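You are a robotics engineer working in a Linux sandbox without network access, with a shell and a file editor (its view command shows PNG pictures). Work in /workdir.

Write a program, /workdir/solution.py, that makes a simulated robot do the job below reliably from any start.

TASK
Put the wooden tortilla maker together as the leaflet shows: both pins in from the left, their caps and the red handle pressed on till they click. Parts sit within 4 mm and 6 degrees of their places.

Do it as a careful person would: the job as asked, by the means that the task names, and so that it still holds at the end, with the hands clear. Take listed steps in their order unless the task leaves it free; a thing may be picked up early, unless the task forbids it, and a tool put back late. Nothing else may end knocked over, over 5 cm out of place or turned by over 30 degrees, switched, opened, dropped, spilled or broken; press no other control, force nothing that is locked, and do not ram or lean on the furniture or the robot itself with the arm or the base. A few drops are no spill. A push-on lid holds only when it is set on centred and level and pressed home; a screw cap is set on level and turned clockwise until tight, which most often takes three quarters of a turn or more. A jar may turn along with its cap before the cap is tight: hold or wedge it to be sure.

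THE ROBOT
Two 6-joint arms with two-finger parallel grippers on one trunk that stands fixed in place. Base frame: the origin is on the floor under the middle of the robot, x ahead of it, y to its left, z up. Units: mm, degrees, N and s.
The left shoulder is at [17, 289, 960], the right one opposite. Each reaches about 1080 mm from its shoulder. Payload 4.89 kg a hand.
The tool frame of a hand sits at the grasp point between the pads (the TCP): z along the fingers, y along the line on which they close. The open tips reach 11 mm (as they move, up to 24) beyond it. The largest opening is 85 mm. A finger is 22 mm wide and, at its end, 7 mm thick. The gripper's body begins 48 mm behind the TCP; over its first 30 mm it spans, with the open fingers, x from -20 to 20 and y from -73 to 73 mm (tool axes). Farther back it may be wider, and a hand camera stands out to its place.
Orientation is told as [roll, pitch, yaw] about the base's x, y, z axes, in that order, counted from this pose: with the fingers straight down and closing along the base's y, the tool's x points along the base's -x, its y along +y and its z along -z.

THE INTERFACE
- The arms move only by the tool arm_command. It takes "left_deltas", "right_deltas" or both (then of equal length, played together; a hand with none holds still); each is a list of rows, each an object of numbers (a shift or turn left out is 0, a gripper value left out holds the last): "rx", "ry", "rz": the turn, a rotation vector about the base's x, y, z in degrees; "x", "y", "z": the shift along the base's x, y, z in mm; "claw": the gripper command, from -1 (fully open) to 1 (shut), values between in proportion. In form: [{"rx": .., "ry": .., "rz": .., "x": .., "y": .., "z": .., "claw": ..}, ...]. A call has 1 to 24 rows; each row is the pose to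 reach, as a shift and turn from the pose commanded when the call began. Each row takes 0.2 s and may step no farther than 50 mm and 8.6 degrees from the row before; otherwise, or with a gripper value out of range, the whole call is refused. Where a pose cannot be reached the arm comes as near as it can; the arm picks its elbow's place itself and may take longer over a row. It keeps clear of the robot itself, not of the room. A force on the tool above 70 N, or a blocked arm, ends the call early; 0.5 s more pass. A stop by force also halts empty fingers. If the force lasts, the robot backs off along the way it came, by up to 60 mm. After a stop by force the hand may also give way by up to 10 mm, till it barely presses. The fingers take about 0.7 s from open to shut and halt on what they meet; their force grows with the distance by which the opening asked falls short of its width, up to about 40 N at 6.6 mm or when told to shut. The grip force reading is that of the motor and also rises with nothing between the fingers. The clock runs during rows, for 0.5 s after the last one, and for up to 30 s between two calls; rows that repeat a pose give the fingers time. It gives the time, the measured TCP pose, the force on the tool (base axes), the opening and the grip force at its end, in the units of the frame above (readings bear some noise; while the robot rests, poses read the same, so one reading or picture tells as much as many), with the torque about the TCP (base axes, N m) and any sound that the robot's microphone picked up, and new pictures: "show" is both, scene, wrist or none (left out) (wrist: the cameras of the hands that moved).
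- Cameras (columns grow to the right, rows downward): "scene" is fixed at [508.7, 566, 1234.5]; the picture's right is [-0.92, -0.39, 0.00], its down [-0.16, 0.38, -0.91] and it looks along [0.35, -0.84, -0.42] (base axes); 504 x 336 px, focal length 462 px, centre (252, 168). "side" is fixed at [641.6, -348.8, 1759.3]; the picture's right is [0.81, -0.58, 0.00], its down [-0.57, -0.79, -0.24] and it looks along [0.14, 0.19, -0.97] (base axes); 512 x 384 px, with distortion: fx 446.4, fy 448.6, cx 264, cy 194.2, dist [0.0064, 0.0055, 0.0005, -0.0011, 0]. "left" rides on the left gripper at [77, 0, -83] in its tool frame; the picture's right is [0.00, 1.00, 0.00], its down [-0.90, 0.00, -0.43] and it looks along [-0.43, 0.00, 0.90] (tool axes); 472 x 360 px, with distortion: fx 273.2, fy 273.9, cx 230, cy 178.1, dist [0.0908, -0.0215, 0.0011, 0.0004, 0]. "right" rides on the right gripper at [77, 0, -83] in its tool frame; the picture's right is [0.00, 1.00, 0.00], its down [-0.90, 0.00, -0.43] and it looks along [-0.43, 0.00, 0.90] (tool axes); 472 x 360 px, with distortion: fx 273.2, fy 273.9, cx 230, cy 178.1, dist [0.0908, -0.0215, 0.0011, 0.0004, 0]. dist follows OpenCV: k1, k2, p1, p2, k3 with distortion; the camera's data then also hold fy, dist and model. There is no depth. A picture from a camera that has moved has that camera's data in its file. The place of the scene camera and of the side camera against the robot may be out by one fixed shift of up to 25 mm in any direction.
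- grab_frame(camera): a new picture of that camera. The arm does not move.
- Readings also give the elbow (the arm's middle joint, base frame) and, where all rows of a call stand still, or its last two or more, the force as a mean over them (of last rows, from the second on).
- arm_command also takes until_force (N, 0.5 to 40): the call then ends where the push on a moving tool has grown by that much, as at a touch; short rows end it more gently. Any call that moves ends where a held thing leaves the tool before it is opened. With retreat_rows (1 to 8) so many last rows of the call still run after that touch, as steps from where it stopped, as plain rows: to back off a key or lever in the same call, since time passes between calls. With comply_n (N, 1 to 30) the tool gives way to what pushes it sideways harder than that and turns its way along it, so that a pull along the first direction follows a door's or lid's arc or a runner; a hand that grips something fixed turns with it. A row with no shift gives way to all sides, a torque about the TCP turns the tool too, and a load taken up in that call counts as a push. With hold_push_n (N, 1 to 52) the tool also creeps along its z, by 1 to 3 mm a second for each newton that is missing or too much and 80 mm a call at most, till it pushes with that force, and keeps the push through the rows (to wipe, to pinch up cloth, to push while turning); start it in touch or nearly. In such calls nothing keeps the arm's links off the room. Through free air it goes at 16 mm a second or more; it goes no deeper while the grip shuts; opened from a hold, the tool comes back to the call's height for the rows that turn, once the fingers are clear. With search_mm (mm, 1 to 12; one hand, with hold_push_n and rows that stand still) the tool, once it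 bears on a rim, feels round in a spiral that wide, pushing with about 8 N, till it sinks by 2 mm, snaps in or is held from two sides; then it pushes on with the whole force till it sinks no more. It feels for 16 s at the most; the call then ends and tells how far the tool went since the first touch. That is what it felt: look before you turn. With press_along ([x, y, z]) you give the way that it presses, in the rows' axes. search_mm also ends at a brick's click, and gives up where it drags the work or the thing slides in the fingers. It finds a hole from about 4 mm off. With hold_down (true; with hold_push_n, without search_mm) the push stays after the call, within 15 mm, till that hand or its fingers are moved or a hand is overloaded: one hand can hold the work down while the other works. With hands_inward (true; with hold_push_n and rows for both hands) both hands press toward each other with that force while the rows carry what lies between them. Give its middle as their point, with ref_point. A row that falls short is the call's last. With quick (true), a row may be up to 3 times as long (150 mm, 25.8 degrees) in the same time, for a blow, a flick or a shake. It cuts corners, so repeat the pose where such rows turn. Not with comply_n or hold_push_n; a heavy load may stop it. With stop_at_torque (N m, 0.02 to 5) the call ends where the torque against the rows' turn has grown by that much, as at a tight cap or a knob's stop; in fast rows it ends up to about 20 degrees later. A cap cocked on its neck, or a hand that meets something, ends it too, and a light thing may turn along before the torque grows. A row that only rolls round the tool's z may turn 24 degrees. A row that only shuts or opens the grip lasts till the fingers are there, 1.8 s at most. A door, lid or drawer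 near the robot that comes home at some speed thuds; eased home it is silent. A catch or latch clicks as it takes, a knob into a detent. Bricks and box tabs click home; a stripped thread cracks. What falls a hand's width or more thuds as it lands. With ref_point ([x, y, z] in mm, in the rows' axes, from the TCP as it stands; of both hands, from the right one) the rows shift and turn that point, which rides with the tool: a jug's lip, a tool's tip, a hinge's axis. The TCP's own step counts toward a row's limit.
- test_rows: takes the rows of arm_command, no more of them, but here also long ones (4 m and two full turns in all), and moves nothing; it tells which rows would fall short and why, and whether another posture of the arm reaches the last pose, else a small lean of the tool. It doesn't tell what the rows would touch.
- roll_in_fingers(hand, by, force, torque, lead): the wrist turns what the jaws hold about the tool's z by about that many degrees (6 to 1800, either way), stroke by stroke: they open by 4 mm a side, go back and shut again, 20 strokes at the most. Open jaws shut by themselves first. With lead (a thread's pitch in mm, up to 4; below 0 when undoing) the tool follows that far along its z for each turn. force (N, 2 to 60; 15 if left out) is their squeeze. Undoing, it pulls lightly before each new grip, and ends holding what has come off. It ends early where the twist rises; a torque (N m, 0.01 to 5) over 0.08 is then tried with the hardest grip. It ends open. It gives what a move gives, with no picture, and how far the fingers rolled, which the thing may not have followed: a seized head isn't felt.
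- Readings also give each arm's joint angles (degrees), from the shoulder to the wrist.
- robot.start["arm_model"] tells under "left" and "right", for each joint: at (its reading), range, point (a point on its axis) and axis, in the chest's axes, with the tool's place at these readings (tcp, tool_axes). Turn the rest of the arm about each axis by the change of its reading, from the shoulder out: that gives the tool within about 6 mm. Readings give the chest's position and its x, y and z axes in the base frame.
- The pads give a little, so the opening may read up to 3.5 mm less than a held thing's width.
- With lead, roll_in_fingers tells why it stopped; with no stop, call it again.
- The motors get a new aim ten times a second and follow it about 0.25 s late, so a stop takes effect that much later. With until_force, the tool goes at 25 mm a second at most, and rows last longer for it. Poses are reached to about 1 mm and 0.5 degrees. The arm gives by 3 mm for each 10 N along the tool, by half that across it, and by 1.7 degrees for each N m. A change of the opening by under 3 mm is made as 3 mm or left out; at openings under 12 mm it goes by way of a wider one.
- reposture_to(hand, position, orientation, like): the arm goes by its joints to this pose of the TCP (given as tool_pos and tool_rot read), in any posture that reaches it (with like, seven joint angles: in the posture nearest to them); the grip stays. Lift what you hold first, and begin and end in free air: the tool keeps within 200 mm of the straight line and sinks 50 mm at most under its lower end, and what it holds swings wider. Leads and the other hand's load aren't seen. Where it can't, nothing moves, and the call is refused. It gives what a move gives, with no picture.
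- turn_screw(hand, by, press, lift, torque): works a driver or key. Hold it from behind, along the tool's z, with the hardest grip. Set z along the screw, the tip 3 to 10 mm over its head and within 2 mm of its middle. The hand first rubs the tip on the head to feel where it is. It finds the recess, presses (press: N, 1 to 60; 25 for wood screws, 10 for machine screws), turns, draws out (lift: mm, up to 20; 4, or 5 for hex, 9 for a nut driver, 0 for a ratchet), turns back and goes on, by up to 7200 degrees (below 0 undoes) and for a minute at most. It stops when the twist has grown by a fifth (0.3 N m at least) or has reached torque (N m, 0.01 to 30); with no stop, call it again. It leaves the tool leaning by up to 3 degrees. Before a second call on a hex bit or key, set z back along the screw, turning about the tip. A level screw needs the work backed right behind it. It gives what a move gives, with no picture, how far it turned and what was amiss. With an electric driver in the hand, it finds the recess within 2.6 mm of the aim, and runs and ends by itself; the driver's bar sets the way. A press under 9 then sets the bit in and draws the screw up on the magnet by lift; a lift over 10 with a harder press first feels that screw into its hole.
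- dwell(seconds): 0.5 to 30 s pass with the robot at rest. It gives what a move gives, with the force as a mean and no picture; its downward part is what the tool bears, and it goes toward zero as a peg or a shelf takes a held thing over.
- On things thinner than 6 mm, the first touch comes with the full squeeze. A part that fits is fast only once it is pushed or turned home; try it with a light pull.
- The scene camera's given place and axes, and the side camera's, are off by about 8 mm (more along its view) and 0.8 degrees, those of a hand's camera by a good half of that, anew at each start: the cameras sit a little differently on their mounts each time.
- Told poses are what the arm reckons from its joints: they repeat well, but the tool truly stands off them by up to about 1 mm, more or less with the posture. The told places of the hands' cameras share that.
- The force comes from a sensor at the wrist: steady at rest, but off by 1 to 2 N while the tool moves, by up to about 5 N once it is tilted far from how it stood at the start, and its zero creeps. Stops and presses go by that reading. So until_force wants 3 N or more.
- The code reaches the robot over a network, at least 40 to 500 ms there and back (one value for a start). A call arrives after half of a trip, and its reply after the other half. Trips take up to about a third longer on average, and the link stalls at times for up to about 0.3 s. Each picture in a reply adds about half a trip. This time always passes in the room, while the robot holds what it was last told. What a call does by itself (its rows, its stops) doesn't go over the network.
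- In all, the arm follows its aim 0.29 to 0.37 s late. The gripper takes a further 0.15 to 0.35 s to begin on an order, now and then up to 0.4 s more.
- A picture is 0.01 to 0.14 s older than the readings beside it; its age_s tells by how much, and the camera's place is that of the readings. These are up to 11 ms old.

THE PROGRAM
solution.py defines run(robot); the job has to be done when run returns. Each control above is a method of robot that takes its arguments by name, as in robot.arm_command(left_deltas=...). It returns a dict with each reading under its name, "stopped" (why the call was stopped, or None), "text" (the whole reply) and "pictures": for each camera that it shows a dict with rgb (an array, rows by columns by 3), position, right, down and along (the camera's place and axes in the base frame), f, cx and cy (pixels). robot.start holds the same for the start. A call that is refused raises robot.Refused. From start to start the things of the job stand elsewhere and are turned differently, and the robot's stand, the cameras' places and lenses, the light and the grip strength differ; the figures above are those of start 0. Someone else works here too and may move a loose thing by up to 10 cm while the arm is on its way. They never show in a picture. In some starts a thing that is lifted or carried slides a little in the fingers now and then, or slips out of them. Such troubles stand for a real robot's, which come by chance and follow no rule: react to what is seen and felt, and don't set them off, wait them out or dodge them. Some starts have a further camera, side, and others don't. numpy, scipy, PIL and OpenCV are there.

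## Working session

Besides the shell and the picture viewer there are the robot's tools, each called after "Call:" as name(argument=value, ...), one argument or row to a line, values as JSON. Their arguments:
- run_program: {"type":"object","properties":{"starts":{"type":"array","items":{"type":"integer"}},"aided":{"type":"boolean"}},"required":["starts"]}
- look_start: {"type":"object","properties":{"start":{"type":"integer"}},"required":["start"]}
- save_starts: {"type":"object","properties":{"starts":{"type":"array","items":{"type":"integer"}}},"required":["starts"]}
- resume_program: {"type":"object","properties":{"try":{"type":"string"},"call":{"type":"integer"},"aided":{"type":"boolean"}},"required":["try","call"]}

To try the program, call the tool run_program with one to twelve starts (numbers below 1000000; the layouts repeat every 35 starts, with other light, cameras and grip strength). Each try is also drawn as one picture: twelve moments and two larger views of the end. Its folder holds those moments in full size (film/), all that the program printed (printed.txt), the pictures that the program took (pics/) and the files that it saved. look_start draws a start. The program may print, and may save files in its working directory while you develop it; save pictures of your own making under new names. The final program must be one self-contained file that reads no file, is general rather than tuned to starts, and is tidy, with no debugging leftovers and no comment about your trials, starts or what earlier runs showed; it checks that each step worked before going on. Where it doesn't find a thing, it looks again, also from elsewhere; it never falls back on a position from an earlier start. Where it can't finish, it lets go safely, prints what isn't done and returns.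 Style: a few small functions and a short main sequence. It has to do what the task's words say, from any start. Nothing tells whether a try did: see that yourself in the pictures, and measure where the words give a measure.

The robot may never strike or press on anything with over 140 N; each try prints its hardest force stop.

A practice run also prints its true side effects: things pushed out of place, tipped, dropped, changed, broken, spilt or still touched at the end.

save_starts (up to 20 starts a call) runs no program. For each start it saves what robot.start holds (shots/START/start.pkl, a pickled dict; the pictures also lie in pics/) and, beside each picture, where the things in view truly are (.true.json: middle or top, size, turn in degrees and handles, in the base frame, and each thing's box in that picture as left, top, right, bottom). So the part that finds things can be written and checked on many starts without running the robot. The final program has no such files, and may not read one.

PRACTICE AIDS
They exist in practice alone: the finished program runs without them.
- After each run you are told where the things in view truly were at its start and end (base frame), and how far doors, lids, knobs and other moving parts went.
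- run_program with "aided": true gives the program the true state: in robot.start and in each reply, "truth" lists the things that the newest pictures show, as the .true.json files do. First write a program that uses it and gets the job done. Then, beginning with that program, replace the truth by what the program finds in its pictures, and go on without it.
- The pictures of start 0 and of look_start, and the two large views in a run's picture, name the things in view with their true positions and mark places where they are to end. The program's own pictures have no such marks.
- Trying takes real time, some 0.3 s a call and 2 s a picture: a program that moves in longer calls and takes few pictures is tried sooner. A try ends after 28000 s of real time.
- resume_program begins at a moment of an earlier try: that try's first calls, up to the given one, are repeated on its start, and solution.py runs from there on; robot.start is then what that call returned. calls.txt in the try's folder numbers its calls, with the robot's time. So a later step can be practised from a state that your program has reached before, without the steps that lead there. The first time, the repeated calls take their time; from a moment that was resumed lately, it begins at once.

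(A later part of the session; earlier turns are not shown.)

```bash
cd /workdir && wc -l src/*.py && cat src/10_geom.py src/20_parts.py src/30_arm.py
```

```text
  163 src/10_geom.py
   60 src/20_parts.py
  124 src/30_arm.py
  170 src/40_vision.py
  121 src/45_fit.py
  230 src/50_find.py
  167 src/60_plan.py
  114 src/70_job.py
  385 src/80_steps.py
   33 src/90_main.py
   36 src/95_debug.py
 1603 total
import collections
import functools
import itertools

import cv2
import numpy as np
from scipy import ndimage
from scipy.spatial.transform import Rotation


# ---------------------------------------------------------------- poses

def pose(x=0.0, y=0.0, z=0.0, roll=0.0, pitch=0.0, yaw=0.0):
    T = np.eye(4)
    T[:3, 3] = x, y, z
    if roll or pitch or yaw:
        T[:3, :3] = Rotation.from_euler("xyz", [roll, pitch, yaw], degrees=True).as_matrix()
    return T


def twist(v):
    """The pose of a shift (mm) and a rotation vector (degrees)."""
    T = pose(*v[:3])
    T[:3, :3] = cv2.Rodrigues(np.radians(np.asarray(v[3:], float)))[0]
    return T


def inverse(T):
    I = np.eye(4)
    I[:3, :3] = T[:3, :3].T
    I[:3, 3] = -T[:3, 3] @ T[:3, :3]
    return I


def apply(T, points):
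    return np.asarray(points, float) @ T[:3, :3].T + T[:3, 3]


def turn_between(A, B):
    return Rotation.from_matrix(B[:3, :3] @ A[:3, :3].T).as_rotvec(degrees=True)


def heading(T):
    return float(np.degrees(np.arctan2(T[1, 0], T[0, 0])))


def norm(v):
    return np.linalg.norm(v, axis=-1)


def unit(v):
    return v / np.maximum(norm(v), 1e-9)[..., None]


def wrap(angle):
    return (angle + 180) % 360 - 180


# ---------------------------------------------------------------- shapes

FAR = 22.0


class Prism:
    """A convex outline drawn out along one axis."""

    def __init__(self, axis, low, high, outline):
        n = len(outline)
        a, b = (np.insert(np.array(outline, float), axis, end, axis=1) for end in sorted((low, high)))
        along = np.tile(np.eye(3)[axis], (n, 1))
        side = unit(np.cross(np.roll(a, -1, 0) - a, along))
        side *= np.sign(side[0] @ (a[0] - a.mean(0)))
        self.corners = np.r_[a, b]
        self.normals = np.r_[side, -along[:1], along[:1]]
        self.offsets = (self.corners @ self.normals.T).max(0)
        self.edges = np.r_[np.stack([a, np.roll(a, -1, 0), side, -along], 1),
                           np.stack([b, np.roll(b, -1, 0), side, along], 1),
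                           np.stack([a, b, side, np.roll(side, 1, 0)], 1)]

    def clearance(self, points):
        return (self.normals @ points.T - self.offsets[:, None]).max(0)

    def lies_beside(self, points):
        return ((points @ self.normals.T).min(0) - self.offsets).max() > FAR

    def hides(self, points, eye):
        gap = points @ self.normals.T - self.offsets + 0.15
        rate = (eye - points) @ self.normals.T
        t = -gap / np.where(abs(rate) < 1e-9, 1e-9, rate)
        return np.where(rate <= -1e-9, t, 0).max(1) < np.where(rate > -1e-9, t, 1).min(1)


def box(x0, x1, y0, y1, z0, z1):
    return Prism(2, z0, z1, [(x0, y0), (x1, y0), (x1, y1), (x0, y1)])


def ring(u, v, radius, sides=24, start=0.0):
    angles = np.radians(start + np.arange(sides) * 360 / sides)
    return np.c_[u + radius * np.cos(angles), v + radius * np.sin(angles)]


def arch(y0, y1, x, z, radius, foot):
    return Prism(1, y0, y1, [(x + radius, foot), *ring(x, z, radius)[:13], (x - radius, foot)])


def rim(axis, at, facing, u, v, radius):
    """The edges of a hole's mouth."""
    a = np.insert(ring(u, v, radius * 1.035, 12), axis, at, axis=1)
    normal = np.tile(np.eye(3)[axis] * facing, (12, 1))
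    return np.stack([a, np.roll(a, -1, 0), normal, normal], 1)


class Shape:
    """A part as a union of prisms, with sample points on the edges that a camera can see."""

    def __init__(self, prisms, rims=(), spacing=4.0, outline_only=False):
        self.prisms = prisms
        self.corners = np.concatenate([p.corners for p in prisms])
        self.bounds = box(*np.c_[self.corners.min(0), self.corners.max(0)].ravel())
        self.middle = np.r_[self.bounds.corners.mean(0)[:2], prisms[0].corners[:, 2].mean()]
        self.radius = norm(self.corners - self.middle).max()
        self.edges = np.concatenate([p.edges for p in prisms] + list(rims))
        counts = np.maximum(1, np.round(norm(self.edges[:, 1] - self.edges[:, 0]) / spacing)).astype(int)
        index = np.repeat(np.arange(len(counts)), counts)
        share = np.concatenate([(np.arange(n) + 0.5) / n for n in counts])[:, None]
        a, b, n1, n2 = self.edges[index].transpose(1, 0, 2)
        points = a + (b - a) * share
        bend = (n1 * n2).sum(1)
        is_rim = bend > 0.9999
        keep = is_rim | (self.clearance(points + 0.2 * (n1 + n2)) > 0)
        for u, v in ((n1, n2), (n2, n1)):
            keep &= (bend > 0.8) | (self.clearance(points + 0.4 * u - 0.1 * v) > 0)
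        self.index, self.share = index[keep], share[keep]
        self.points, self.tangents, self.n1, self.n2 = points[keep], unit(b - a)[keep], n1[keep], n2[keep]
        self.sharp, self.is_rim = (is_rim | (bend < 0.8))[keep] & (not outline_only), is_rim[keep]

    def clearance(self, points):
        return np.min([p.clearance(points) for p in self.prisms], axis=0)

    def nearest(self, points):
        near = points[self.bounds.clearance(points) < FAR]
        return self.clearance(near).min(initial=FAR) if len(near) else FAR

    def hides(self, points, eye, skip_last=False):
        hidden = self.bounds.hides(points, eye)
        if hidden.any():
            hidden[hidden] = np.any([p.hides(points[hidden], eye) for p in self.prisms[:len(self.prisms) - skip_last]], axis=0)
        return hidden

    def seen_from(self, eye):
        sight = eye - self.points
        front1, front2 = (sight * self.n1).sum(1) > 0, (sight * self.n2).sum(1) > 0
        index = np.flatnonzero((front1 != front2) | (self.sharp & front1))
        return index[~self.hides(self.points[index], eye)]


def gap_between(a, A, b, B):
    """About how far two shapes are apart, up to FAR; negative where they overlap."""
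    M = inverse(B) @ A
    corners = apply(M, a.corners)
    if b.bounds.lies_beside(corners) or all(prism.lies_beside(corners) for prism in b.prisms):
        return FAR
    return min(b.nearest(np.r_[corners, apply(M, a.points)]), a.nearest(apply(inverse(M), b.points)))


# ---------------------------------------------------------------- the kit
# Boards, block and lever: x runs from the hinge to the fork, y to the left, z up.
# Pins, caps and handle: x is the way in which they are pushed on.

TABLE = 740.0
HINGE_X, HINGE_Z, BOARD_Y = -100.0, 37.0, 80.0
FORK_X, FORK_Z, FORK_Y = 94.0, 79.2, 32.0
PIN_LENGTH = {"long pin": 172.0, "short pin": 76.0}
HEAD = 14.0

# Where the parts belong: the block on the top board, the handle on the lever, the others on the bottom board.
SEATS = {
    "top board": pose(HINGE_X, 0, 25), "block": pose(80, 0, 19), "lever": pose(FORK_X, 0, FORK_Z), "handle": pose(-217),
    "long pin": pose(HINGE_X, BOARD_Y, HINGE_Z, yaw=-90), "short pin": pose(FORK_X, FORK_Y, FORK_Z, yaw=-90),
}


def far_side_of(seat):
    """Where a pin comes out, facing back along it."""
    return seat @ pose(2 * seat[1, 3], yaw=180)


def bottom_board():
    prisms = [box(-112.3, 112.3, -79.2, 79.2, 4, 25), box(78, 110, -12.8, 12.8, 25, 67.2), box(107, 110, -12.8, 12.8, 67.2, 76.5)]
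    rims = []
    for s in (1, -1):
        for x, z, radius, inner, outer in ((HINGE_X, HINGE_Z, 13, 31.3, 79.8), (FORK_X, FORK_Z, 16, 12.8, 31.8)):
            prisms.append(arch(s * inner, s * outer, x, z, radius, 25))
            rims += [rim(1, s * outer, s, x, z, 4.4), rim(1, s * inner, -s, x, z, 4.4)]
    return Shape(prisms, rims)


def top_board():
    prisms = [box(14.5, 176, -79, 79, 0, 19), Prism(1, -30, 30, ring(0, 12, 11.9)), box(6, 14.5, -30, 30, 0, 19), box(117, 133, -60, 60, 19, 34.5)]
    prisms += [Prism(2, 19, 33.7, ring(80, y, 4.1, 12)) for y in (30, -30)]
    return Shape(prisms, [rim(1, s * 30, s, 0, 12, 4.4) for s in (1, -1)])


def lever():
    prisms = [box(-185.3, -7.4, -11.3, 11.3, -11.6, 11.6), Prism(1, -11.6, 11.6, ring(0, 0, 11.6)), Prism(0, -211, -185.3, ring(0, 0, 6.9))]
    return Shape(prisms, [rim(1, s * 11.6, s, 0, 0, 4.3) for s in (1, -1)])


def pin(length):
    return Shape([Prism(0, 0, length - 2, ring(0, 0, 4, 16)), Prism(0, -HEAD, 0, ring(0, 0, 8.7, 16))], spacing=2.5, outline_only=True)


def socket(half_length, radius, bore):
    outline = ring(0, 0, radius / np.cos(np.pi / 8), 8, 22.5)
    return Shape([Prism(0, -half_length, half_length, outline)], [rim(0, half_length + 1, 1, 0, 0, bore)], spacing=radius / 5)


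SHAPES = {
    "bottom board": bottom_board(), "top board": top_board(), "lever": lever(),
    "block": Shape([box(-13.8, 13.8, -45.9, 45.9, 0, 23)], [rim(2, 23, 1, 0, y, 4.6) for y in (30, -30)], spacing=3),
    "long pin": pin(PIN_LENGTH["long pin"]), "short pin": pin(PIN_LENGTH["short pin"]),
    "cap": socket(7.4, 9, 4.1), "handle": socket(29.9, 14, 7),
}


# ---------------------------------------------------------------- the arms

DOWN = np.diag([-1.0, 1.0, -1.0, 1.0])
UP = np.array([0.0, 0.0, 1.0])
CAMERA = (77.0, 0.0, -83.0)


def fingertip(width):
    """How far the fingers reach beyond the TCP at an opening."""
    return np.sqrt(57 ** 2 - (width / 2 - 6.3) ** 2) - 33


def leaning(T):
    """Splits a tool pose's turn into its lean from straight down (a rotation vector) and its yaw."""
    z = T[:3, 2]
    lean = unit(np.cross(-UP, z)) * np.degrees(np.arccos(np.clip(-z[2], -1, 1)))
    return lean, heading(twist(np.r_[0, 0, 0, -lean]) @ T @ DOWN)


def shifted(T, by):
    return pose(*by) @ T


class Arm:
    """Kinematics and commands of one arm."""

    def __init__(self, robot, side, readings, sounds):
        self.robot, self.side, self.readings, self.sounds = robot, side, readings, sounds
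        model = robot.start["arm_model"][side]
        points, axes = np.array(model["point"]), np.array(model["axis"])
        self.base = points[0] + robot.start["chest position"]
        self.offset = (points[6] - points[0]) @ axes[1]
        self.links = norm(np.cross(points[3] - points[1], axes[1])), norm(np.cross(points[4] - points[3], axes[1]))
        self.wrist = norm(np.cross(points[6] - points[5], axes[6]))
        self.tool = norm(np.cross(model["tcp"] - points[5], axes[5]))
        self.aimed = self.T

    @property
    def T(self):
        return pose(*self.readings[self.side + "_tool_pos"], *self.readings[self.side + "_tool_rot"]) @ DOWN

    @property
    def width(self):
        return self.readings[self.side + "_gripper_width"]

    @property
    def force(self):
        return np.array(self.readings.get(self.side + "_mean force", self.readings[self.side + "_force"]))

    def bearing(self, T):
        """The direction in which the arm's plane points, in radians."""
        d = T[:3, 3] - self.tool * T[:3, 2] - self.base
        return np.arctan2(d[1], d[0]) - np.arcsin(np.clip(self.offset / np.hypot(d[0], d[1]), -1, 1))

    def wrist_points(self, T):
        bearing = self.bearing(T)
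        across = np.array([-np.sin(bearing), np.cos(bearing), 0])
        last = T[:3, 3] - self.tool * T[:3, 2]
        middle = last - self.wrist * unit(np.cross(T[:3, 2], across))
        return last, middle, middle - self.offset * across

    def slack(self, T):
        """By how many mm the arm could stretch farther at this pose; negative where it cannot take it."""
        last, middle, first = self.wrist_points(T)
        forward = unit(last - middle)
        if forward @ T[:3, 0] > np.cos(np.radians(12)) or abs(unit(middle - first) @ T[:3, 2]) > 0.92 or forward[2] > 0.95:
            return -1.0
        return sum(self.links) - 12 - norm(first - self.base)

    def within_reach(self, T):
        return shifted(T, 1.2 * min(self.slack(T) - 1, 0) * unit((T[:3, 3] - self.base) * [1, 1, 0]))

    def bones(self, T):
        """Points along the arm's middle line, from the shoulder to the gripper's body."""
        last, middle, first = self.wrist_points(T)
        span = first - self.base
        rise = np.sqrt(max(np.mean(self.links) ** 2 - span @ span / 4, 0))
        elbow = self.base + span / 2 + rise * unit(np.cross(span, np.cross(UP, span)))
        joints = [elbow, (elbow + first) / 2, first, middle, last, last + 120 * T[:3, 2]]
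        return np.concatenate([np.linspace(a, b, 5) for a, b in zip(joints, joints[1:])])

    def line(self, A, B, step, turn):
        """Poses from A to B on which the last joint does not pass its end."""
        ends = []
        for T in (A, B):
            lean, yaw = leaning(T)
            bearing = np.degrees(self.bearing(T))
            ends.append(np.r_[T[:3, 3], lean, bearing + wrap(yaw - bearing)])
        change = ends[1] - ends[0]
        count = int(max(norm(change[:3]) / step, (norm(change[3:6]) + abs(change[6])) / turn)) + 1
        stops = ends[0] + np.outer(np.arange(1, count + 1) / count, change)
        return [twist(v[:6]) @ pose(yaw=v[6]) @ DOWN for v in stops]

    def command(self, rows, **options):
        reply = self.robot.arm_command(**{self.side + "_deltas": rows}, **options)
        self.readings.clear()
        self.readings.update(reply)
        self.sounds.add(str(reply.get("heard")))
        note(self, rows, options, reply)  #DBG
        return reply

    def trim(self, share):
        """Draws the reckoning of the commanded pose toward the measured one."""
        by = share * np.r_[self.T[:3, 3] - self.aimed[:3, 3], turn_between(self.aimed, self.T)]
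        self.aimed = pose(*self.aimed[:3, 3]) @ twist(by) @ shifted(self.aimed, -self.aimed[:3, 3])

    def follow(self, poses, **options):
        """Runs through the poses; tells whether it got to the last one."""
        keys = "x", "y", "z", "rx", "ry", "rz"
        for batch in (poses[i:i + 24] for i in range(0, len(poses), 24)):
            rows = [dict(zip(keys, map(float, np.r_[T[:3, 3] - self.aimed[:3, 3], turn_between(self.aimed, T)]))) for T in batch]
            if self.command(rows, **options)["stopped"] or norm(self.T[:3, 3] - batch[-1][:3, 3]) > 5 + 0.35 * norm(self.force):
                self.trim(1)
                return False
            self.aimed = batch[-1]
        return True

    def move(self, T, step=40, turn=8, **options):
        return self.follow(self.line(self.aimed, T, step, turn), **options)

    def open_to(self, width):
        self.command([{"claw": float(np.clip(1 - width / 42.5, -1, 1))}])
```

```bash
cd /workdir && cat src/70_job.py src/90_main.py src/95_debug.py; cat build.sh res.sh
```

```text
# ---------------------------------------------------------------- the robot at work

REST = {"left": pose(540, 330, 1050) @ DOWN, "right": pose(540, -540, 1050) @ DOWN}
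SURVEY = {
    "right": [(790, -150, 1000, 0, 30), (640, -330, 1030, -12, 0), (860, -330, 990, 5, -30), (860, -520, 990, 0, 25), (640, -560, 1030, -12, -20)],
    "left": [(620, -110, 1030, -12, -25), (790, 10, 1000, -5, -40), (660, 100, 1030, -8, 20)],
}


class Job:
    """Both arms, their cameras and the scene."""

    def __init__(self, robot):
        self.robot, self.readings, self.sounds, self.scene = robot, dict(robot.start), set(), Scene()
        self.left, self.right = self.arms = [Arm(robot, side, self.readings, self.sounds) for side in ("left", "right")]
        self.mounts = {arm.side: np.zeros(6) for arm in self.arms}

    def other(self, arm):
        return self.right if arm is self.left else self.left

    def load(self, arm):
        return next((part for part in self.scene.parts if part.hand == arm.side), None)

    def heard_click(self):
        return any(word in sound for sound in self.sounds for word in ("snap", "click"))

    def look(self, *arms):
        reply = arms[0].command([{"x": 0.0}] * 2, show="wrist", **{arm.side + "_deltas": [{"x": 0.0}] * 2 for arm in arms[1:]})
        tools, widths = {arm.side: arm.T for arm in self.arms}, {arm.side: max(arm.width, 0) for arm in self.arms}
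        views = [View(reply["pictures"][arm.side], arm.side, self.mounts[arm.side], tools, widths) for arm in arms]
        for arm in arms:
            arm.trim(0.4)
        return views

    def is_free(self, arm, T, margin):
        """Whether the hand and its load would be clear of everything at a pose."""
        other, load = self.other(arm), self.load(arm)
        if load and (height_of(load.shape, T @ load.T) < margin or self.scene.gap(load.shape, T @ load.T) < margin):
            return False
        return hand_fits(self.scene, T, arm.width, margin) and hands_apart(arm, T, arm.width, other, other.T, other.width, margin / 2)

    def routes(self, arm, goal):
        """Ways to a pose: straight, then over ever higher arches, which also swing away from the other arm."""
        start, away = arm.aimed, unit((arm.base - self.other(arm).base) * [0, 1, 0])
        if not self.load(arm):
            yield arm.line(start, goal, 30, 8)
        for swing, rise in itertools.product((0, 120), (0, 25, 60, 110, 160)):
            level = min(max(start[2, 3], goal[2, 3]) + rise, TABLE + 320)
            over = [shifted(T, (level - T[2, 3]) * UP) for T in (start, goal)]
            corners = [start, over[0], *(shifted(T, swing * away) for T in over if swing), over[1], goal]
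            path = [T for A, B in zip(corners, corners[1:]) for T in arm.line(A, B, 30, 8)]
            yield [arm.within_reach(T) for T in path[:-1]] + [goal]

    def travel(self, arm, goal):
        for margin, path in ((margin, path) for margin in (12, 2) for path in self.routes(arm, goal)):
            steps = [T for A, B in zip([arm.T] + path, path) for T in arm.line(A, B, 12, 4)]
            near_end = [min(norm(T[:3, 3] - end[:3, 3]) for end in (arm.T, goal)) for T in steps]
            if all(self.is_free(arm, T, margin * min(1, d / 48) - 1) for T, d in zip(steps, near_end) if d > 1):
                if not arm.follow(path):
                    raise Trouble(f"the {arm.side} arm was stopped on its way")
                return
        raise Trouble(f"the {arm.side} arm has no free way")

    def rest(self, *arms):
        for arm in arms:
            if norm(arm.T[:3, 3] - REST[arm.side][:3, 3]) > 20:
                self.travel(arm, REST[arm.side])

    def overview(self, shift=(0, 0, 0)):
        """Pictures of the whole table."""
        views = []
        for arm in (self.right, self.left):
            self.rest(self.other(arm))
            for x, y, z, pitch, yaw in SURVEY[arm.side]:
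                self.travel(arm, shifted(pose(x, y, z, 0, pitch, yaw) @ DOWN, shift))
                if arm.width < 80:
                    arm.open_to(85)
                views += self.look(arm)
        return views

    def survey(self):
        """Finds all the parts; what is missed is looked for again from other places."""
        for shift in ((0, 0, 0), (-40, 50, -40), (-20, -50, -60)):
            views = self.overview(shift)
            if (self.scene.fixtures or self.scene.map_room(views)) and not self.scene.find_all(views):
                return
        raise Trouble("not all parts are to be seen")

    def vantage(self, arm, point, yaw, spread, tilt, least, avoid=()):
        """A pose from which the hand's camera sees a point, looking about along the yaw and at about that tilt."""
        other = self.other(arm)
        options = itertools.product(np.linspace(-spread, spread, 9), (40, 30, 20, 10), (0, 35, 70, 120), (0, 50, -50))
        for turn, lean, back, aside in sorted(options, key=lambda o: abs(o[0]) + 1.5 * abs(o[1] - tilt) + o[2] / 2 + abs(o[3]) / 4):
            T = pose(*point, 0, -lean, yaw + turn) @ DOWN @ pose(0, aside, -least - back)
            if arm.slack(T) < 3 or not all(hands_apart(arm, T, 85, other, U, other.width + 10, 20) for U in (other.T, *avoid)):
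                continue
            eye = apply(T, CAMERA)
            screens = [(hand(round(other.width)), other.T)] + [(b.shape, b.world()) for b in self.scene.bodies if not b.hand]
            target = point + 22 * unit(eye - point)
            if hand_fits(self.scene, T, 85, 20) and not any(s.hides(apply(inverse(U), [target]), apply(inverse(U), eye))[0] for s, U in screens):
                log("vantage", arm.side, turn, lean, back, aside)  #DBG
                return T
        return None

    def watch(self, arm, *args, **options):
        """Takes the hand to a vantage, with the fingers out of the picture's middle; tells whether there is one."""
        T = self.vantage(arm, *args, **options)
        if T is not None:
            self.travel(arm, T)
            if arm.width < 80:
                arm.open_to(85)
        return T is not None


def attempt(job, step, *parts):
    for tries in range(6):
        try:
            if tries:
                recover(job)
            return step(job, *parts)
        except (Trouble, job.robot.Refused) as trouble:
            log("TROUBLE", trouble, STATE["calls"])  #DBG
            checkpoint(job, f"t{STATE['calls']}")  #DBG
            reason = trouble
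    raise Trouble(reason)


def run(robot):
    job = STATE["job"] = Job(robot)
    job.survey()
    steps(job, 0)


def steps(job, first, last=99):
    base, top, lever, handle, block, _, _, long_pin, short_pin = job.scene.parts
    todo = [(lay_on, top, base), (insert_pin, long_pin), (cap_pin, long_pin), (lay_on, block, top), (bring_within_reach, short_pin),
            (lay_on, lever, base), (insert_pin, short_pin), (cap_pin, short_pin), (fit_handle, handle, lever)]
    try:
        for i, (step, *parts) in list(enumerate(todo))[first:last]:
            checkpoint(job, str(i))
            attempt(job, step, *parts)
        job.rest(*job.arms)
        print("DONE")
    except Trouble as trouble:
        print("FAILED", i, trouble)


import pickle, time, os  #DBG
np.set_printoptions(precision=2, suppress=True, linewidth=200)  #DBG
STATE = {"n": 0, "job": None}  #DBG
def log(*a):  #DBG
    print(f"[{STATE['job'].readings['time_s']:.0f}]", *a, file=open("log.txt", "a"))  #DBG
    if a[0] == "TROUBLE": print(f"[{STATE['job'].readings['time_s']:.0f}]", *a[1:])  #DBG
def vlog(*a): pass  #DBG
def truth_error(p): return "" if p.T is None else (p.T[:2, 3].round(), round(heading(p.T)))  #DBG
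def delta(A, B): M = inverse(A) @ B; return "(" + " ".join(f"{v:.1f}" for v in M[:3, 3]) + " | " + " ".join(f"{v:.1f}" for v in turn_between(np.eye(4), M)) + ")"  #DBG
def sounds(job): return [l for l in job.readings["text"].split("\n") if not l.startswith(("left_", "right_", "time_s", "chest", "left joints", "right joints", "truth"))]  #DBG
def keep_views(job, views): pass  #DBG
def part_state(job): return [(p.kind, p.T, p.hand, (p.on is not None) + p.clicked) for p in job.scene.parts]  #DBG
def snap(job, views, label):  #DBG
    STATE["n"] += 1  #DBG
    pickle.dump(([(v.picture, v.side, v.mount, v.tools, {a.side: max(a.width, 0) for a in job.arms}, v.error) for v in views], part_state(job), job.readings.get("truth")), open(f"s{STATE['n']:03d}_{label}.pkl", "wb"))  #DBG
def checkpoint(job, label):  #DBG
    log("CHECKPOINT", label, STATE.get("calls"))  #DBG
    pickle.dump((part_state(job), job.mounts, [(b.kind, b.T, [vars(p) for p in b.shape.prisms]) for b in job.scene.fixtures], job.robot.start.get("arm_model")), open(f"cp_{label}.pkl", "wb"))  #DBG
def restore(robot, path, calls=0):  #DBG
    STATE["calls"] = calls  #DBG
    parts, mounts, fixtures, model = pickle.load(open(path, "rb"))  #DBG
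    robot.start["arm_model"] = model  #DBG
    job = STATE["job"] = Job(robot); job.mounts = mounts  #DBG
    for p, (k, T, h, on) in zip(job.scene.parts, parts): p.T, p.hand, p.on, p.clicked = T, h, job.scene.base if on else None, on == 2 or (on is True and k == 'cap')  #DBG
    for k, T, ps in fixtures:  #DBG
        prisms = [Prism.__new__(Prism) for _ in ps]  #DBG
        for p, v in zip(prisms, ps): vars(p).update(v)  #DBG
        job.scene.fixtures.append(Body(k, T, shape=Shape(prisms, spacing=15)))  #DBG
    job.scene.edge = job.scene.fixtures[0].T[0, 3]  #DBG
    return job  #DBG
def note(arm, rows, options, reply):  #DBG
    STATE["calls"] = STATE.get("calls", 0) + 1  #DBG
    extra = sounds(STATE["job"])  #DBG
    if extra or reply["stopped"]: log("  !", arm.side, [e.replace("the force on the tool changed by as much as was asked; the commanded pose now lies on the row's line, as far along as the tool got", "UF") for e in extra])  #DBG
#!/bin/bash
# ./build.sh [main file] : debug build;  ./build.sh final : stripped build
cd /workdir
if [ "$1" = final ]; then cat src/[1-8]*.py src/90_main.py | grep -v '#DBG$' > solution.py
else cat src/[1-8]*.py ${1:-src/90_main.py} src/95_debug.py > solution.py; fi
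python3 -c "import ast;ast.parse(open('/workdir/solution.py').read())" && wc -l solution.py
#!/bin/bash
# res.sh run checkpoint calls first [last]
cd /workdir
( sed '/^def run(robot)/,/^$/d' src/90_main.py; printf '\n\ndef run(robot):\n    steps(restore(robot, "/workdir/runs/%s/cp_%s.pkl", %s), %s, %s)\n' $1 $2 $3 $4 ${5:-99} ) > tmp/m1.py
./build.sh tmp/m1.py
```

```bash
cd /workdir && cat src/80_steps.py
```

```text
# ---------------------------------------------------------------- handling

HELD = np.array([1.0, 0.2, 0.6, 0.4, 0.8, 0.4])
SLID = np.array([8.0, 0.3, 6.0, 0.6, 10.0, 0.6])
PLAY = np.array([1.0, 3.0, 0, 0, 0, 2.0])
ASTRAY = np.array([4.0, 4.0, 4.0, 4.0, 4.0, 4.0])


def apart(part, A, B):
    return norm(apply(A, part.shape.corners) - apply(B, part.shape.corners)).max()


def locate_base(job, views):
    """Makes sure that the bottom board is still about where it was, and refines its pose."""
    base, bodies = job.scene.base, job.scene.bodies
    was = base.T  #DBG
    align(views, base, FLAT * [6, 6, 0, 0, 0, 3], bodies)
    fit(views, {base: FLAT}, bodies)
    log("  base", delta(was, base.T), np.array([match([v], base, bodies) for v in views]))  #DBG
    if match(views, base, bodies) < 0.33:
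        snap(job, views, "lost")  #DBG
        raise Trouble("the bottom board is no longer where it was")


def locate(job, views, part, usual, unusual):
    """Refines the pose of a held or mounted part, which may be farther off than usual; returns how well it matches."""
    base, bodies, before, found = job.scene.base, job.scene.bodies, part.T, []
    for spread, reaches, doubt in ((usual, (3, 2, 2), 0), (unusual, (8, 5, 3, 2, 2) if part.kind in PIN_LENGTH else (3, 2, 2), 0.08)):
        part.T = before
        if doubt:
            align(views, part, spread, bodies)
        fit(views, {part: spread, base: FLAT}, bodies, reaches)
        found.append((match(views, part, bodies) - doubt, part.T))
    quality, part.T = max(found, key=lambda f: f[0])
    log("  locate", part.kind, *[f"{q:.2f} " + (delta(pose(z=16), T @ inverse(before) @ pose(z=16)) if part.hand else delta(before, T)) for q, T in found])  #DBG
    snap(job, views, part.kind.replace(" ", ""))  #DBG
    return quality


def grasp(job, part, plan):
    """Checks from just above that the part is still in its place, and grips it; returns its pose in the hand."""
    arm, before = plan.arm, part.world()
    log("plan", part.kind, plan.arm.side, delta(pose(), plan.grip.T @ DOWN), plan.opening, *[turn_between(pose(), T).round() for T in (plan.taken, plan.put)])  #DBG
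    job.travel(arm, arm.within_reach(before @ plan.taken @ plan.grip.T @ pose(0.25 * part.shape.radius * (not part.on), 0, -HOVER)))
    if arm.width < 60:
        arm.open_to(85)
    views = job.look(arm)
    if part.on:
        locate_base(job, views)
    quality = locate(job, views, part, PLAY, ASTRAY) if part.on else settle(views, part, job.scene.bodies, 5)
    log("hover", part.kind, round(quality, 2), delta(before, part.world()))  #DBG
    snap(job, views, "hover")  #DBG
    if quality < 0.25 or apart(part, before, part.world()) > 10:
        raise Trouble(f"the {part.kind} is no longer where it was")
    T = part.world() @ plan.taken @ plan.grip.T
    arm.open_to(plan.opening)
    if not (arm.move(T @ pose(z=-28), step=20) and arm.move(T, step=4, until_force=6)):
        raise Trouble(f"the fingers met something at the {part.kind}")
    arm.open_to(0)
    log("gripped", arm.width, arm.force, job.readings[arm.side + "_grip_force"], delta(T, arm.T))  #DBG
    if not -4 < arm.width - plan.grip.width < 2.5:
        raise Trouble(f"the fingers missed the {part.kind}")
    return shifted(inverse(plan.grip.T), (inverse(arm.T) @ T)[:3, 3] * [1, 0, 1])


def take(job, part, plan):
    job.rest(job.other(plan.arm))
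    held = grasp(job, part, plan)
    if not part.on:
        part.came_from = part.T
    part.T, part.hand, part.on = held, plan.arm.side, None


def let_go(job, arm, on=None):
    """Opens the hand and draws it back; what it held now lies on the table or is mounted."""
    part = job.load(arm)
    if part:
        T = arm.T @ part.T
        part.hand, part.on, part.T = None, on, inverse(on.T) @ T if on else lying(part.kind, *T[:2, 3], heading(T))
    arm.open_to(min(85, arm.width + 10))
    arm.move(arm.aimed @ pose(z=-50), step=12)


def lead(job, arm, stops, force, step=2.0):
    """Leads the hand's load slowly through poses; returns how far it ends from the last."""
    tools = [arm.aimed] + [T @ inverse(job.load(arm).T) for T in stops]
    arm.follow([T for A, B in zip(tools, tools[1:]) for T in arm.line(A, B, step, 1.5) + [B]], until_force=force)
    log("lead", delta(stops[-1], arm.T @ job.load(arm).T), arm.force, arm.width)  #DBG
    return norm(arm.T[:3, 3] - tools[-1][:3, 3])


def put_down(job, arm, spot):
    job.travel(arm, shifted(spot, 30 * UP) @ inverse(job.load(arm).T))
    lead(job, arm, [shifted(spot, -2 * UP)], 4, 3)
    let_go(job, arm)


def present_grip(job, arm):
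    return Grip(inverse(job.load(arm).T), arm.width, 0)


def free_hands(job):
    """Lays what a hand holds back where it came from, or on some other free spot."""
    for arm in filter(job.load, job.arms):
        part = job.load(arm)
        home = [part.came_from] if job.scene.has_room(part, part.came_from, 4) else []
        for spot in itertools.chain(home, free_spots(job.scene, part, arm.T[:3, 3], heading(arm.T @ part.T) + np.array([0, 45, -45, 90]))):
            put = way_to_put(job.scene, arm, part, [shifted(spot, 30 * UP), spot], present_grip(job, arm))
            if put is not None:
                put_down(job, arm, spot @ put)
                break
        else:
            raise Trouble(f"there is no room to lay the {part.kind} down")


def fetch(job, part, host, stops, arms):
    """Brings a part over its stops on a host, in two grips if need be; returns the arm and the stops as the part will pass them."""
    scene, way = job.scene, [host.world() @ T for T in stops]
    way = [shifted(way[0], 40 * UP)] + way
    for _ in range(4):
        for arm in filter(job.load, arms):
            put = way_to_put(scene, arm, part, way, present_grip(job, arm), 0)
            if put is not None:
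                job.travel(arm, way[0] @ put @ inverse(part.T))
                return arm, [T @ put for T in stops]
        free_hands(job)
        plan = plan_transfer(scene, holds(part, arms), part, part.world(), way)
        if plan:
            take(job, part, plan)
        else:
            plan, spot = plan_stopover(scene, job.arms, arms, part, way)
            take(job, part, plan)
            put_down(job, plan.arm, spot @ plan.put)
    raise Trouble(f"there is no way to take the {part.kind} to its place")


def aim(job, arm, host, goal, sight):
    """Brings the hand's load to a pose on a host, while the other hand's camera looks on."""
    part, base, other = job.load(arm), job.scene.base, job.other(arm)
    avoid = [host.world() @ goal @ inverse(part.T)]
    eyes = [arm, other] if job.watch(other, apply(host.world(), sight), 0, 70, 30, 110, avoid) else [arm]
    for _ in range(5):
        views = job.look(*eyes)
        locate_base(job, views)
        if host is not base:
            locate(job, views, host, PLAY, 2 * PLAY)
        if locate(job, views, part, HELD, SLID) < 0.2:
            raise Trouble(f"the {part.kind} has slipped in the fingers")
        miss = apart(part, arm.T @ part.T, host.world() @ goal)
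        log("aim", delta(host.world() @ goal, arm.T @ part.T))  #DBG
        if lead(job, arm, [host.world() @ goal], 5, 5) > 4:
            raise Trouble(f"the {part.kind} met something")
        if miss < 3:
            return eyes
    raise Trouble(f"the {part.kind} does not come to rest")


def enter(job, arm, host, stops, force):
    """Leads the hand's load through its stops on a host; where it catches, it is tried again a little to each side."""
    stops = [host.world() @ T for T in stops]
    way = unit(stops[-1][:3, 3] - stops[-2][:3, 3])
    u = stops[-1][:3, 1]
    v = np.cross(way, u)
    for offset in (0 * u, u, -u, v, -v):
        way_in = [shifted(T, 1.8 * offset) for T in stops]
        if lead(job, arm, way_in, force) < 3.5:
            return
        lead(job, arm, way_in[-2:-1], force)
    raise Trouble(f"the {job.load(arm).kind} does not go into its place")


def check_seat(job, part, seat, eyes):
    """Looks whether a part that was just let go of sits at its seat on the bottom board."""
    views = job.look(*eyes)
    locate_base(job, views)
    part.T = seat
    quality = locate(job, views, part, PLAY, ASTRAY)
    log("CHECK", part.kind, round(quality, 2), delta(seat, part.T))  #DBG
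    if quality < 0.25:
        part.T, part.on = None, None
    if not part.on or apart(part, seat, part.T) > 5 or abs(part.T - seat)[0, 3] > 1.6:
        raise Trouble(f"the {part.kind} does not sit right")


def bring_within_reach(job, pin):
    """Slides the bottom board by its fork to where both hands can work on a pin."""
    scene, base = job.scene, job.scene.base
    if suits(scene, job.arms, base.T, pin, 15):
        return
    free_hands(job)
    places = itertools.product(range(int(scene.edge) + 180, 960, 20), range(-320, 40, 20), (0, -15, 15))
    for place in sorted(places, key=lambda p: norm(p[:2] - base.T[:2, 3]) + 4 * abs(p[2])):
        goal = lying(base.kind, *place)
        found = scene.has_room(base, goal, 12) and suits(scene, job.arms, goal, pin, 45) and plan_drag(scene, job.arms, goal)
        if found:
            plan, path = found
            log("drag", place)  #DBG
            job.rest(job.other(plan.arm))
            held = grasp(job, base, plan)
            plan.arm.follow([T @ inverse(held) for T in path], until_force=25)
            log("dragged", delta(goal, plan.arm.T @ held), plan.arm.force, plan.arm.width)  #DBG
            T = plan.arm.T @ held
            base.T = lying(base.kind, *T[:2, 3], heading(T))
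            let_go(job, plan.arm)
            locate_base(job, job.look(plan.arm))
            if apart(base, base.T, goal) > 15:
                raise Trouble("the bottom board did not slide all the way")
            return
    raise Trouble("there is no room to work on the bottom board")


def stand_by(job, arm, contact, width, travel=25):
    """Puts the fingers just before a contact on the bottom board; returns where on the hand that contact will be."""
    other, contacts = job.other(arm), [job.scene.base.T @ contact @ pose(x) for x in (-6, travel)]
    for tool in ways_to_push(job.scene, arm, contacts, width, 0):
        if all(hands_apart(arm, T @ tool, width, other, other.T, other.width, 12) for T in contacts):
            job.travel(arm, contacts[0] @ tool @ pose(z=-45))
            arm.open_to(width)
            if not arm.move(contacts[0] @ tool, step=5, until_force=6):
                raise Trouble(f"the {arm.side} hand met something")
            return inverse(tool)
    raise Trouble(f"the {arm.side} hand cannot get at the work")


def hold_against(job, arm, contact, width):
    """Lays the fingers against the work, so that it cannot slide away from the other hand."""
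    finger = stand_by(job, arm, contact, width)
    if arm.move(shifted(arm.aimed, 14 * (arm.T @ finger)[:3, 0]), step=1.5, until_force=3):
        raise Trouble(f"the {arm.side} hand found nothing to hold against")
    log("touch", delta(job.scene.base.T @ contact, arm.T @ finger))  #DBG
    return finger


def step_back(arm, finger):
    arm.move(shifted(arm.aimed, -5 * (arm.T @ finger)[:3, 0]), step=3)
    arm.move(arm.aimed @ pose(z=-50), step=12)


def close_in(job, push):
    """Moves the right hand by a shift and the left one against it."""
    shares = np.r_[np.linspace(0, 1, 2 + int(norm(push) / 2))[1:], 1, 1]
    right, left = ([dict(zip("xyz", map(float, sign * share * push))) for share in shares] for sign in (1, -1))
    job.right.command(right, left_deltas=left)
    job.right.aimed, job.left.aimed = shifted(job.right.aimed, push), shifted(job.left.aimed, -push)


def press_till_click(job, part, left_finger, right_finger):
    """Both hands press toward each other, ever harder, till a part clicks home."""
    way, idle, total = (job.right.T @ right_finger)[:3, 0], job.right.force, 0
    while not job.heard_click() and total < 36 and (idle - job.right.force) @ way < 54:
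        close_in(job, 2.5 * way)
        total += 2.5
    log("  press", total, job.right.force, job.left.force, job.heard_click())  #DBG
    close_in(job, -total * way)
    step_back(job.left, left_finger)
    step_back(job.right, right_finger)
    part.clicked = job.heard_click()
    if not part.clicked:
        raise Trouble(f"the {part.kind} does not click")


def find_mouth(job, part):
    """Looks into both ends of a cap or the handle to tell which one is open."""
    arm, bodies, views = max(job.arms, key=lambda a: -norm(a.base - part.T[:3, 3])), job.scene.bodies, []
    job.rest(job.other(arm))
    for turn in (0, 180):
        if job.watch(arm, part.T[:3, 3], heading(part.T) + turn, 30, 20, 55):
            views += job.look(arm)
    options = []
    for T in [part.T @ pose(yaw=turn) for turn in (0, 180)]:
        part.T = T
        quality = settle(views, part, bodies, 4)
        options.append((match(views, part, bodies, rims_only=True), quality, part.T))
    _, quality, part.T = max(options, key=lambda option: option[0])
    log("mouth", part.kind, *[f"{a:.2f}/{b:.2f}/{heading(T):.0f}" for a, b, T in options])  #DBG
    snap(job, views, "mouth")  #DBG
    if quality < 0.25:
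        raise Trouble(f"the {part.kind} is no longer where it was")


def seek_base(job, arm):
    """Looks for the bottom board around where it was; returns by how much it has moved."""
    base, before, views = job.scene.base, job.scene.base.T, []
    for turn in (-35, 35):
        if job.watch(arm, before[:3, 3] + 100 * UP, np.degrees(arm.bearing(before @ DOWN)) + turn, 30, 20, 120):
            views += job.look(arm)
    if not views or find(base, views, TopView(views, before[:2, 3] - 300, before[:2, 3] + 300), job.scene.bodies) < FOUND:
        base.T = before
    log("seek", delta(before, base.T))  #DBG
    snap(job, views, "seek")  #DBG
    return apart(base, before, base.T)


def recover(job):
    """After trouble: takes the hands off the work and finds out where things are now."""
    job.left.command([{"x": 0.0}] * 4)
    for arm in job.arms:
        part = job.load(arm)
        if part and arm.width < 3:
            part.hand, part.T = None, None
        if not job.load(arm) and arm.T[2, 3] < TABLE + 130:
            let_go(job, arm)
    for arm in filter(job.load, job.arms):
        moved = seek_base(job, job.other(arm))
        job.rest(job.other(arm))
        if moved > 6:
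            return
    free_hands(job)
    job.survey()


# ---------------------------------------------------------------- the steps of the leaflet

WAYS_DOWN = {"top board": [(-12, 0, 31), (0, 0, 21)], "block": [(0, 0, 22)], "lever": [(-2, 0, 32), (-0.3, 0, 12)]}


def lay_on(job, part, host):
    seat, base = SEATS[part.kind], job.scene.base
    arm, stops = fetch(job, part, host, [shifted(seat, by) for by in WAYS_DOWN[part.kind]] + [seat], job.arms)
    eyes = aim(job, arm, host, stops[0], seat[:3, 3] + 15 * UP)
    enter(job, arm, host, stops[:-1] + [shifted(stops[-1], -UP)], 20)
    let_go(job, arm, base)
    check_seat(job, part, inverse(base.T) @ host.world() @ stops[-1], eyes)


def insert_pin(job, pin):
    seat, length, left, right, base = SEATS[pin.kind], PIN_LENGTH[pin.kind], job.left, job.right, job.scene.base
    bring_within_reach(job, pin)
    if not pin.on:
        _, stops = fetch(job, pin, base, [seat @ pose(-length - 7), seat @ pose(42 - length)], [left])
        aim(job, left, base, stops[0], seat[:3, 3])
    backing = hold_against(job, right, far_side_of(seat), 14)
    if not pin.on:
        enter(job, left, base, stops, 20)
        let_go(job, left, base)
    out = -(inverse(seat) @ pin.T)[0, 3]
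    finger = stand_by(job, left, shifted(seat @ pose(-out - HEAD - 4), -UP), 0, out + 10)
    way = (base.T @ seat)[:3, 0]
    for force in (10, 20, 30):
        left.move(shifted(left.aimed, (out + 14) * way), step=3, until_force=force)
        out = (right.T @ backing - left.T @ finger)[:3, 3] @ way - 2 * seat[1, 3] - HEAD
        log("out", round(out, 1), left.force, right.force)  #DBG
        pin.T = seat @ pose(-max(out, 0))
        if out < 2:
            break
    step_back(left, finger)
    step_back(right, backing)
    if abs(out) > 3:
        raise Trouble(f"the {pin.kind} does not go all the way in")


def cap_pin(job, pin):
    seat, left, right, base = far_side_of(SEATS[pin.kind]) @ pose(-9), job.left, job.right, job.scene.base
    bring_within_reach(job, pin)
    caps = [part for part in job.scene.parts if part.kind == "cap" and not part.clicked]
    cap = job.load(right) or min(caps, key=lambda part: norm((part.world() - base.T @ seat)[:3, 3]))
    if not cap.on:
        if not cap.hand:
            find_mouth(job, cap)
        _, stops = fetch(job, cap, base, [seat @ pose(-18), seat], [right])
        aim(job, right, base, stops[0], seat[:3, 3])
    backing = hold_against(job, left, pin.T @ pose(-HEAD), 0)
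    if not cap.on:
        job.sounds.clear()
        enter(job, right, base, stops, 15)
        let_go(job, right, base)
    finger = hold_against(job, right, seat @ pose(-9.5), 0)
    press_till_click(job, cap, backing, finger)


def fit_handle(job, handle, lever):
    seat, left, right, base = SEATS["handle"], job.left, job.right, job.scene.base
    if not handle.on:
        if not handle.hand:
            find_mouth(job, handle)
        _, stops = fetch(job, handle, lever, [seat @ pose(-33), seat], [right])
        aim(job, right, lever, stops[0], (-200, 0, 0))
        job.sounds.clear()
        enter(job, right, lever, stops, 8)
        let_go(job, right, base)
    backing = hold_against(job, right, SEATS["top board"] @ pose(133, 0, 28, yaw=180), 42)
    finger = hold_against(job, left, lever.T @ seat @ pose(-34), 0)
    press_till_click(job, handle, finger, backing)
```

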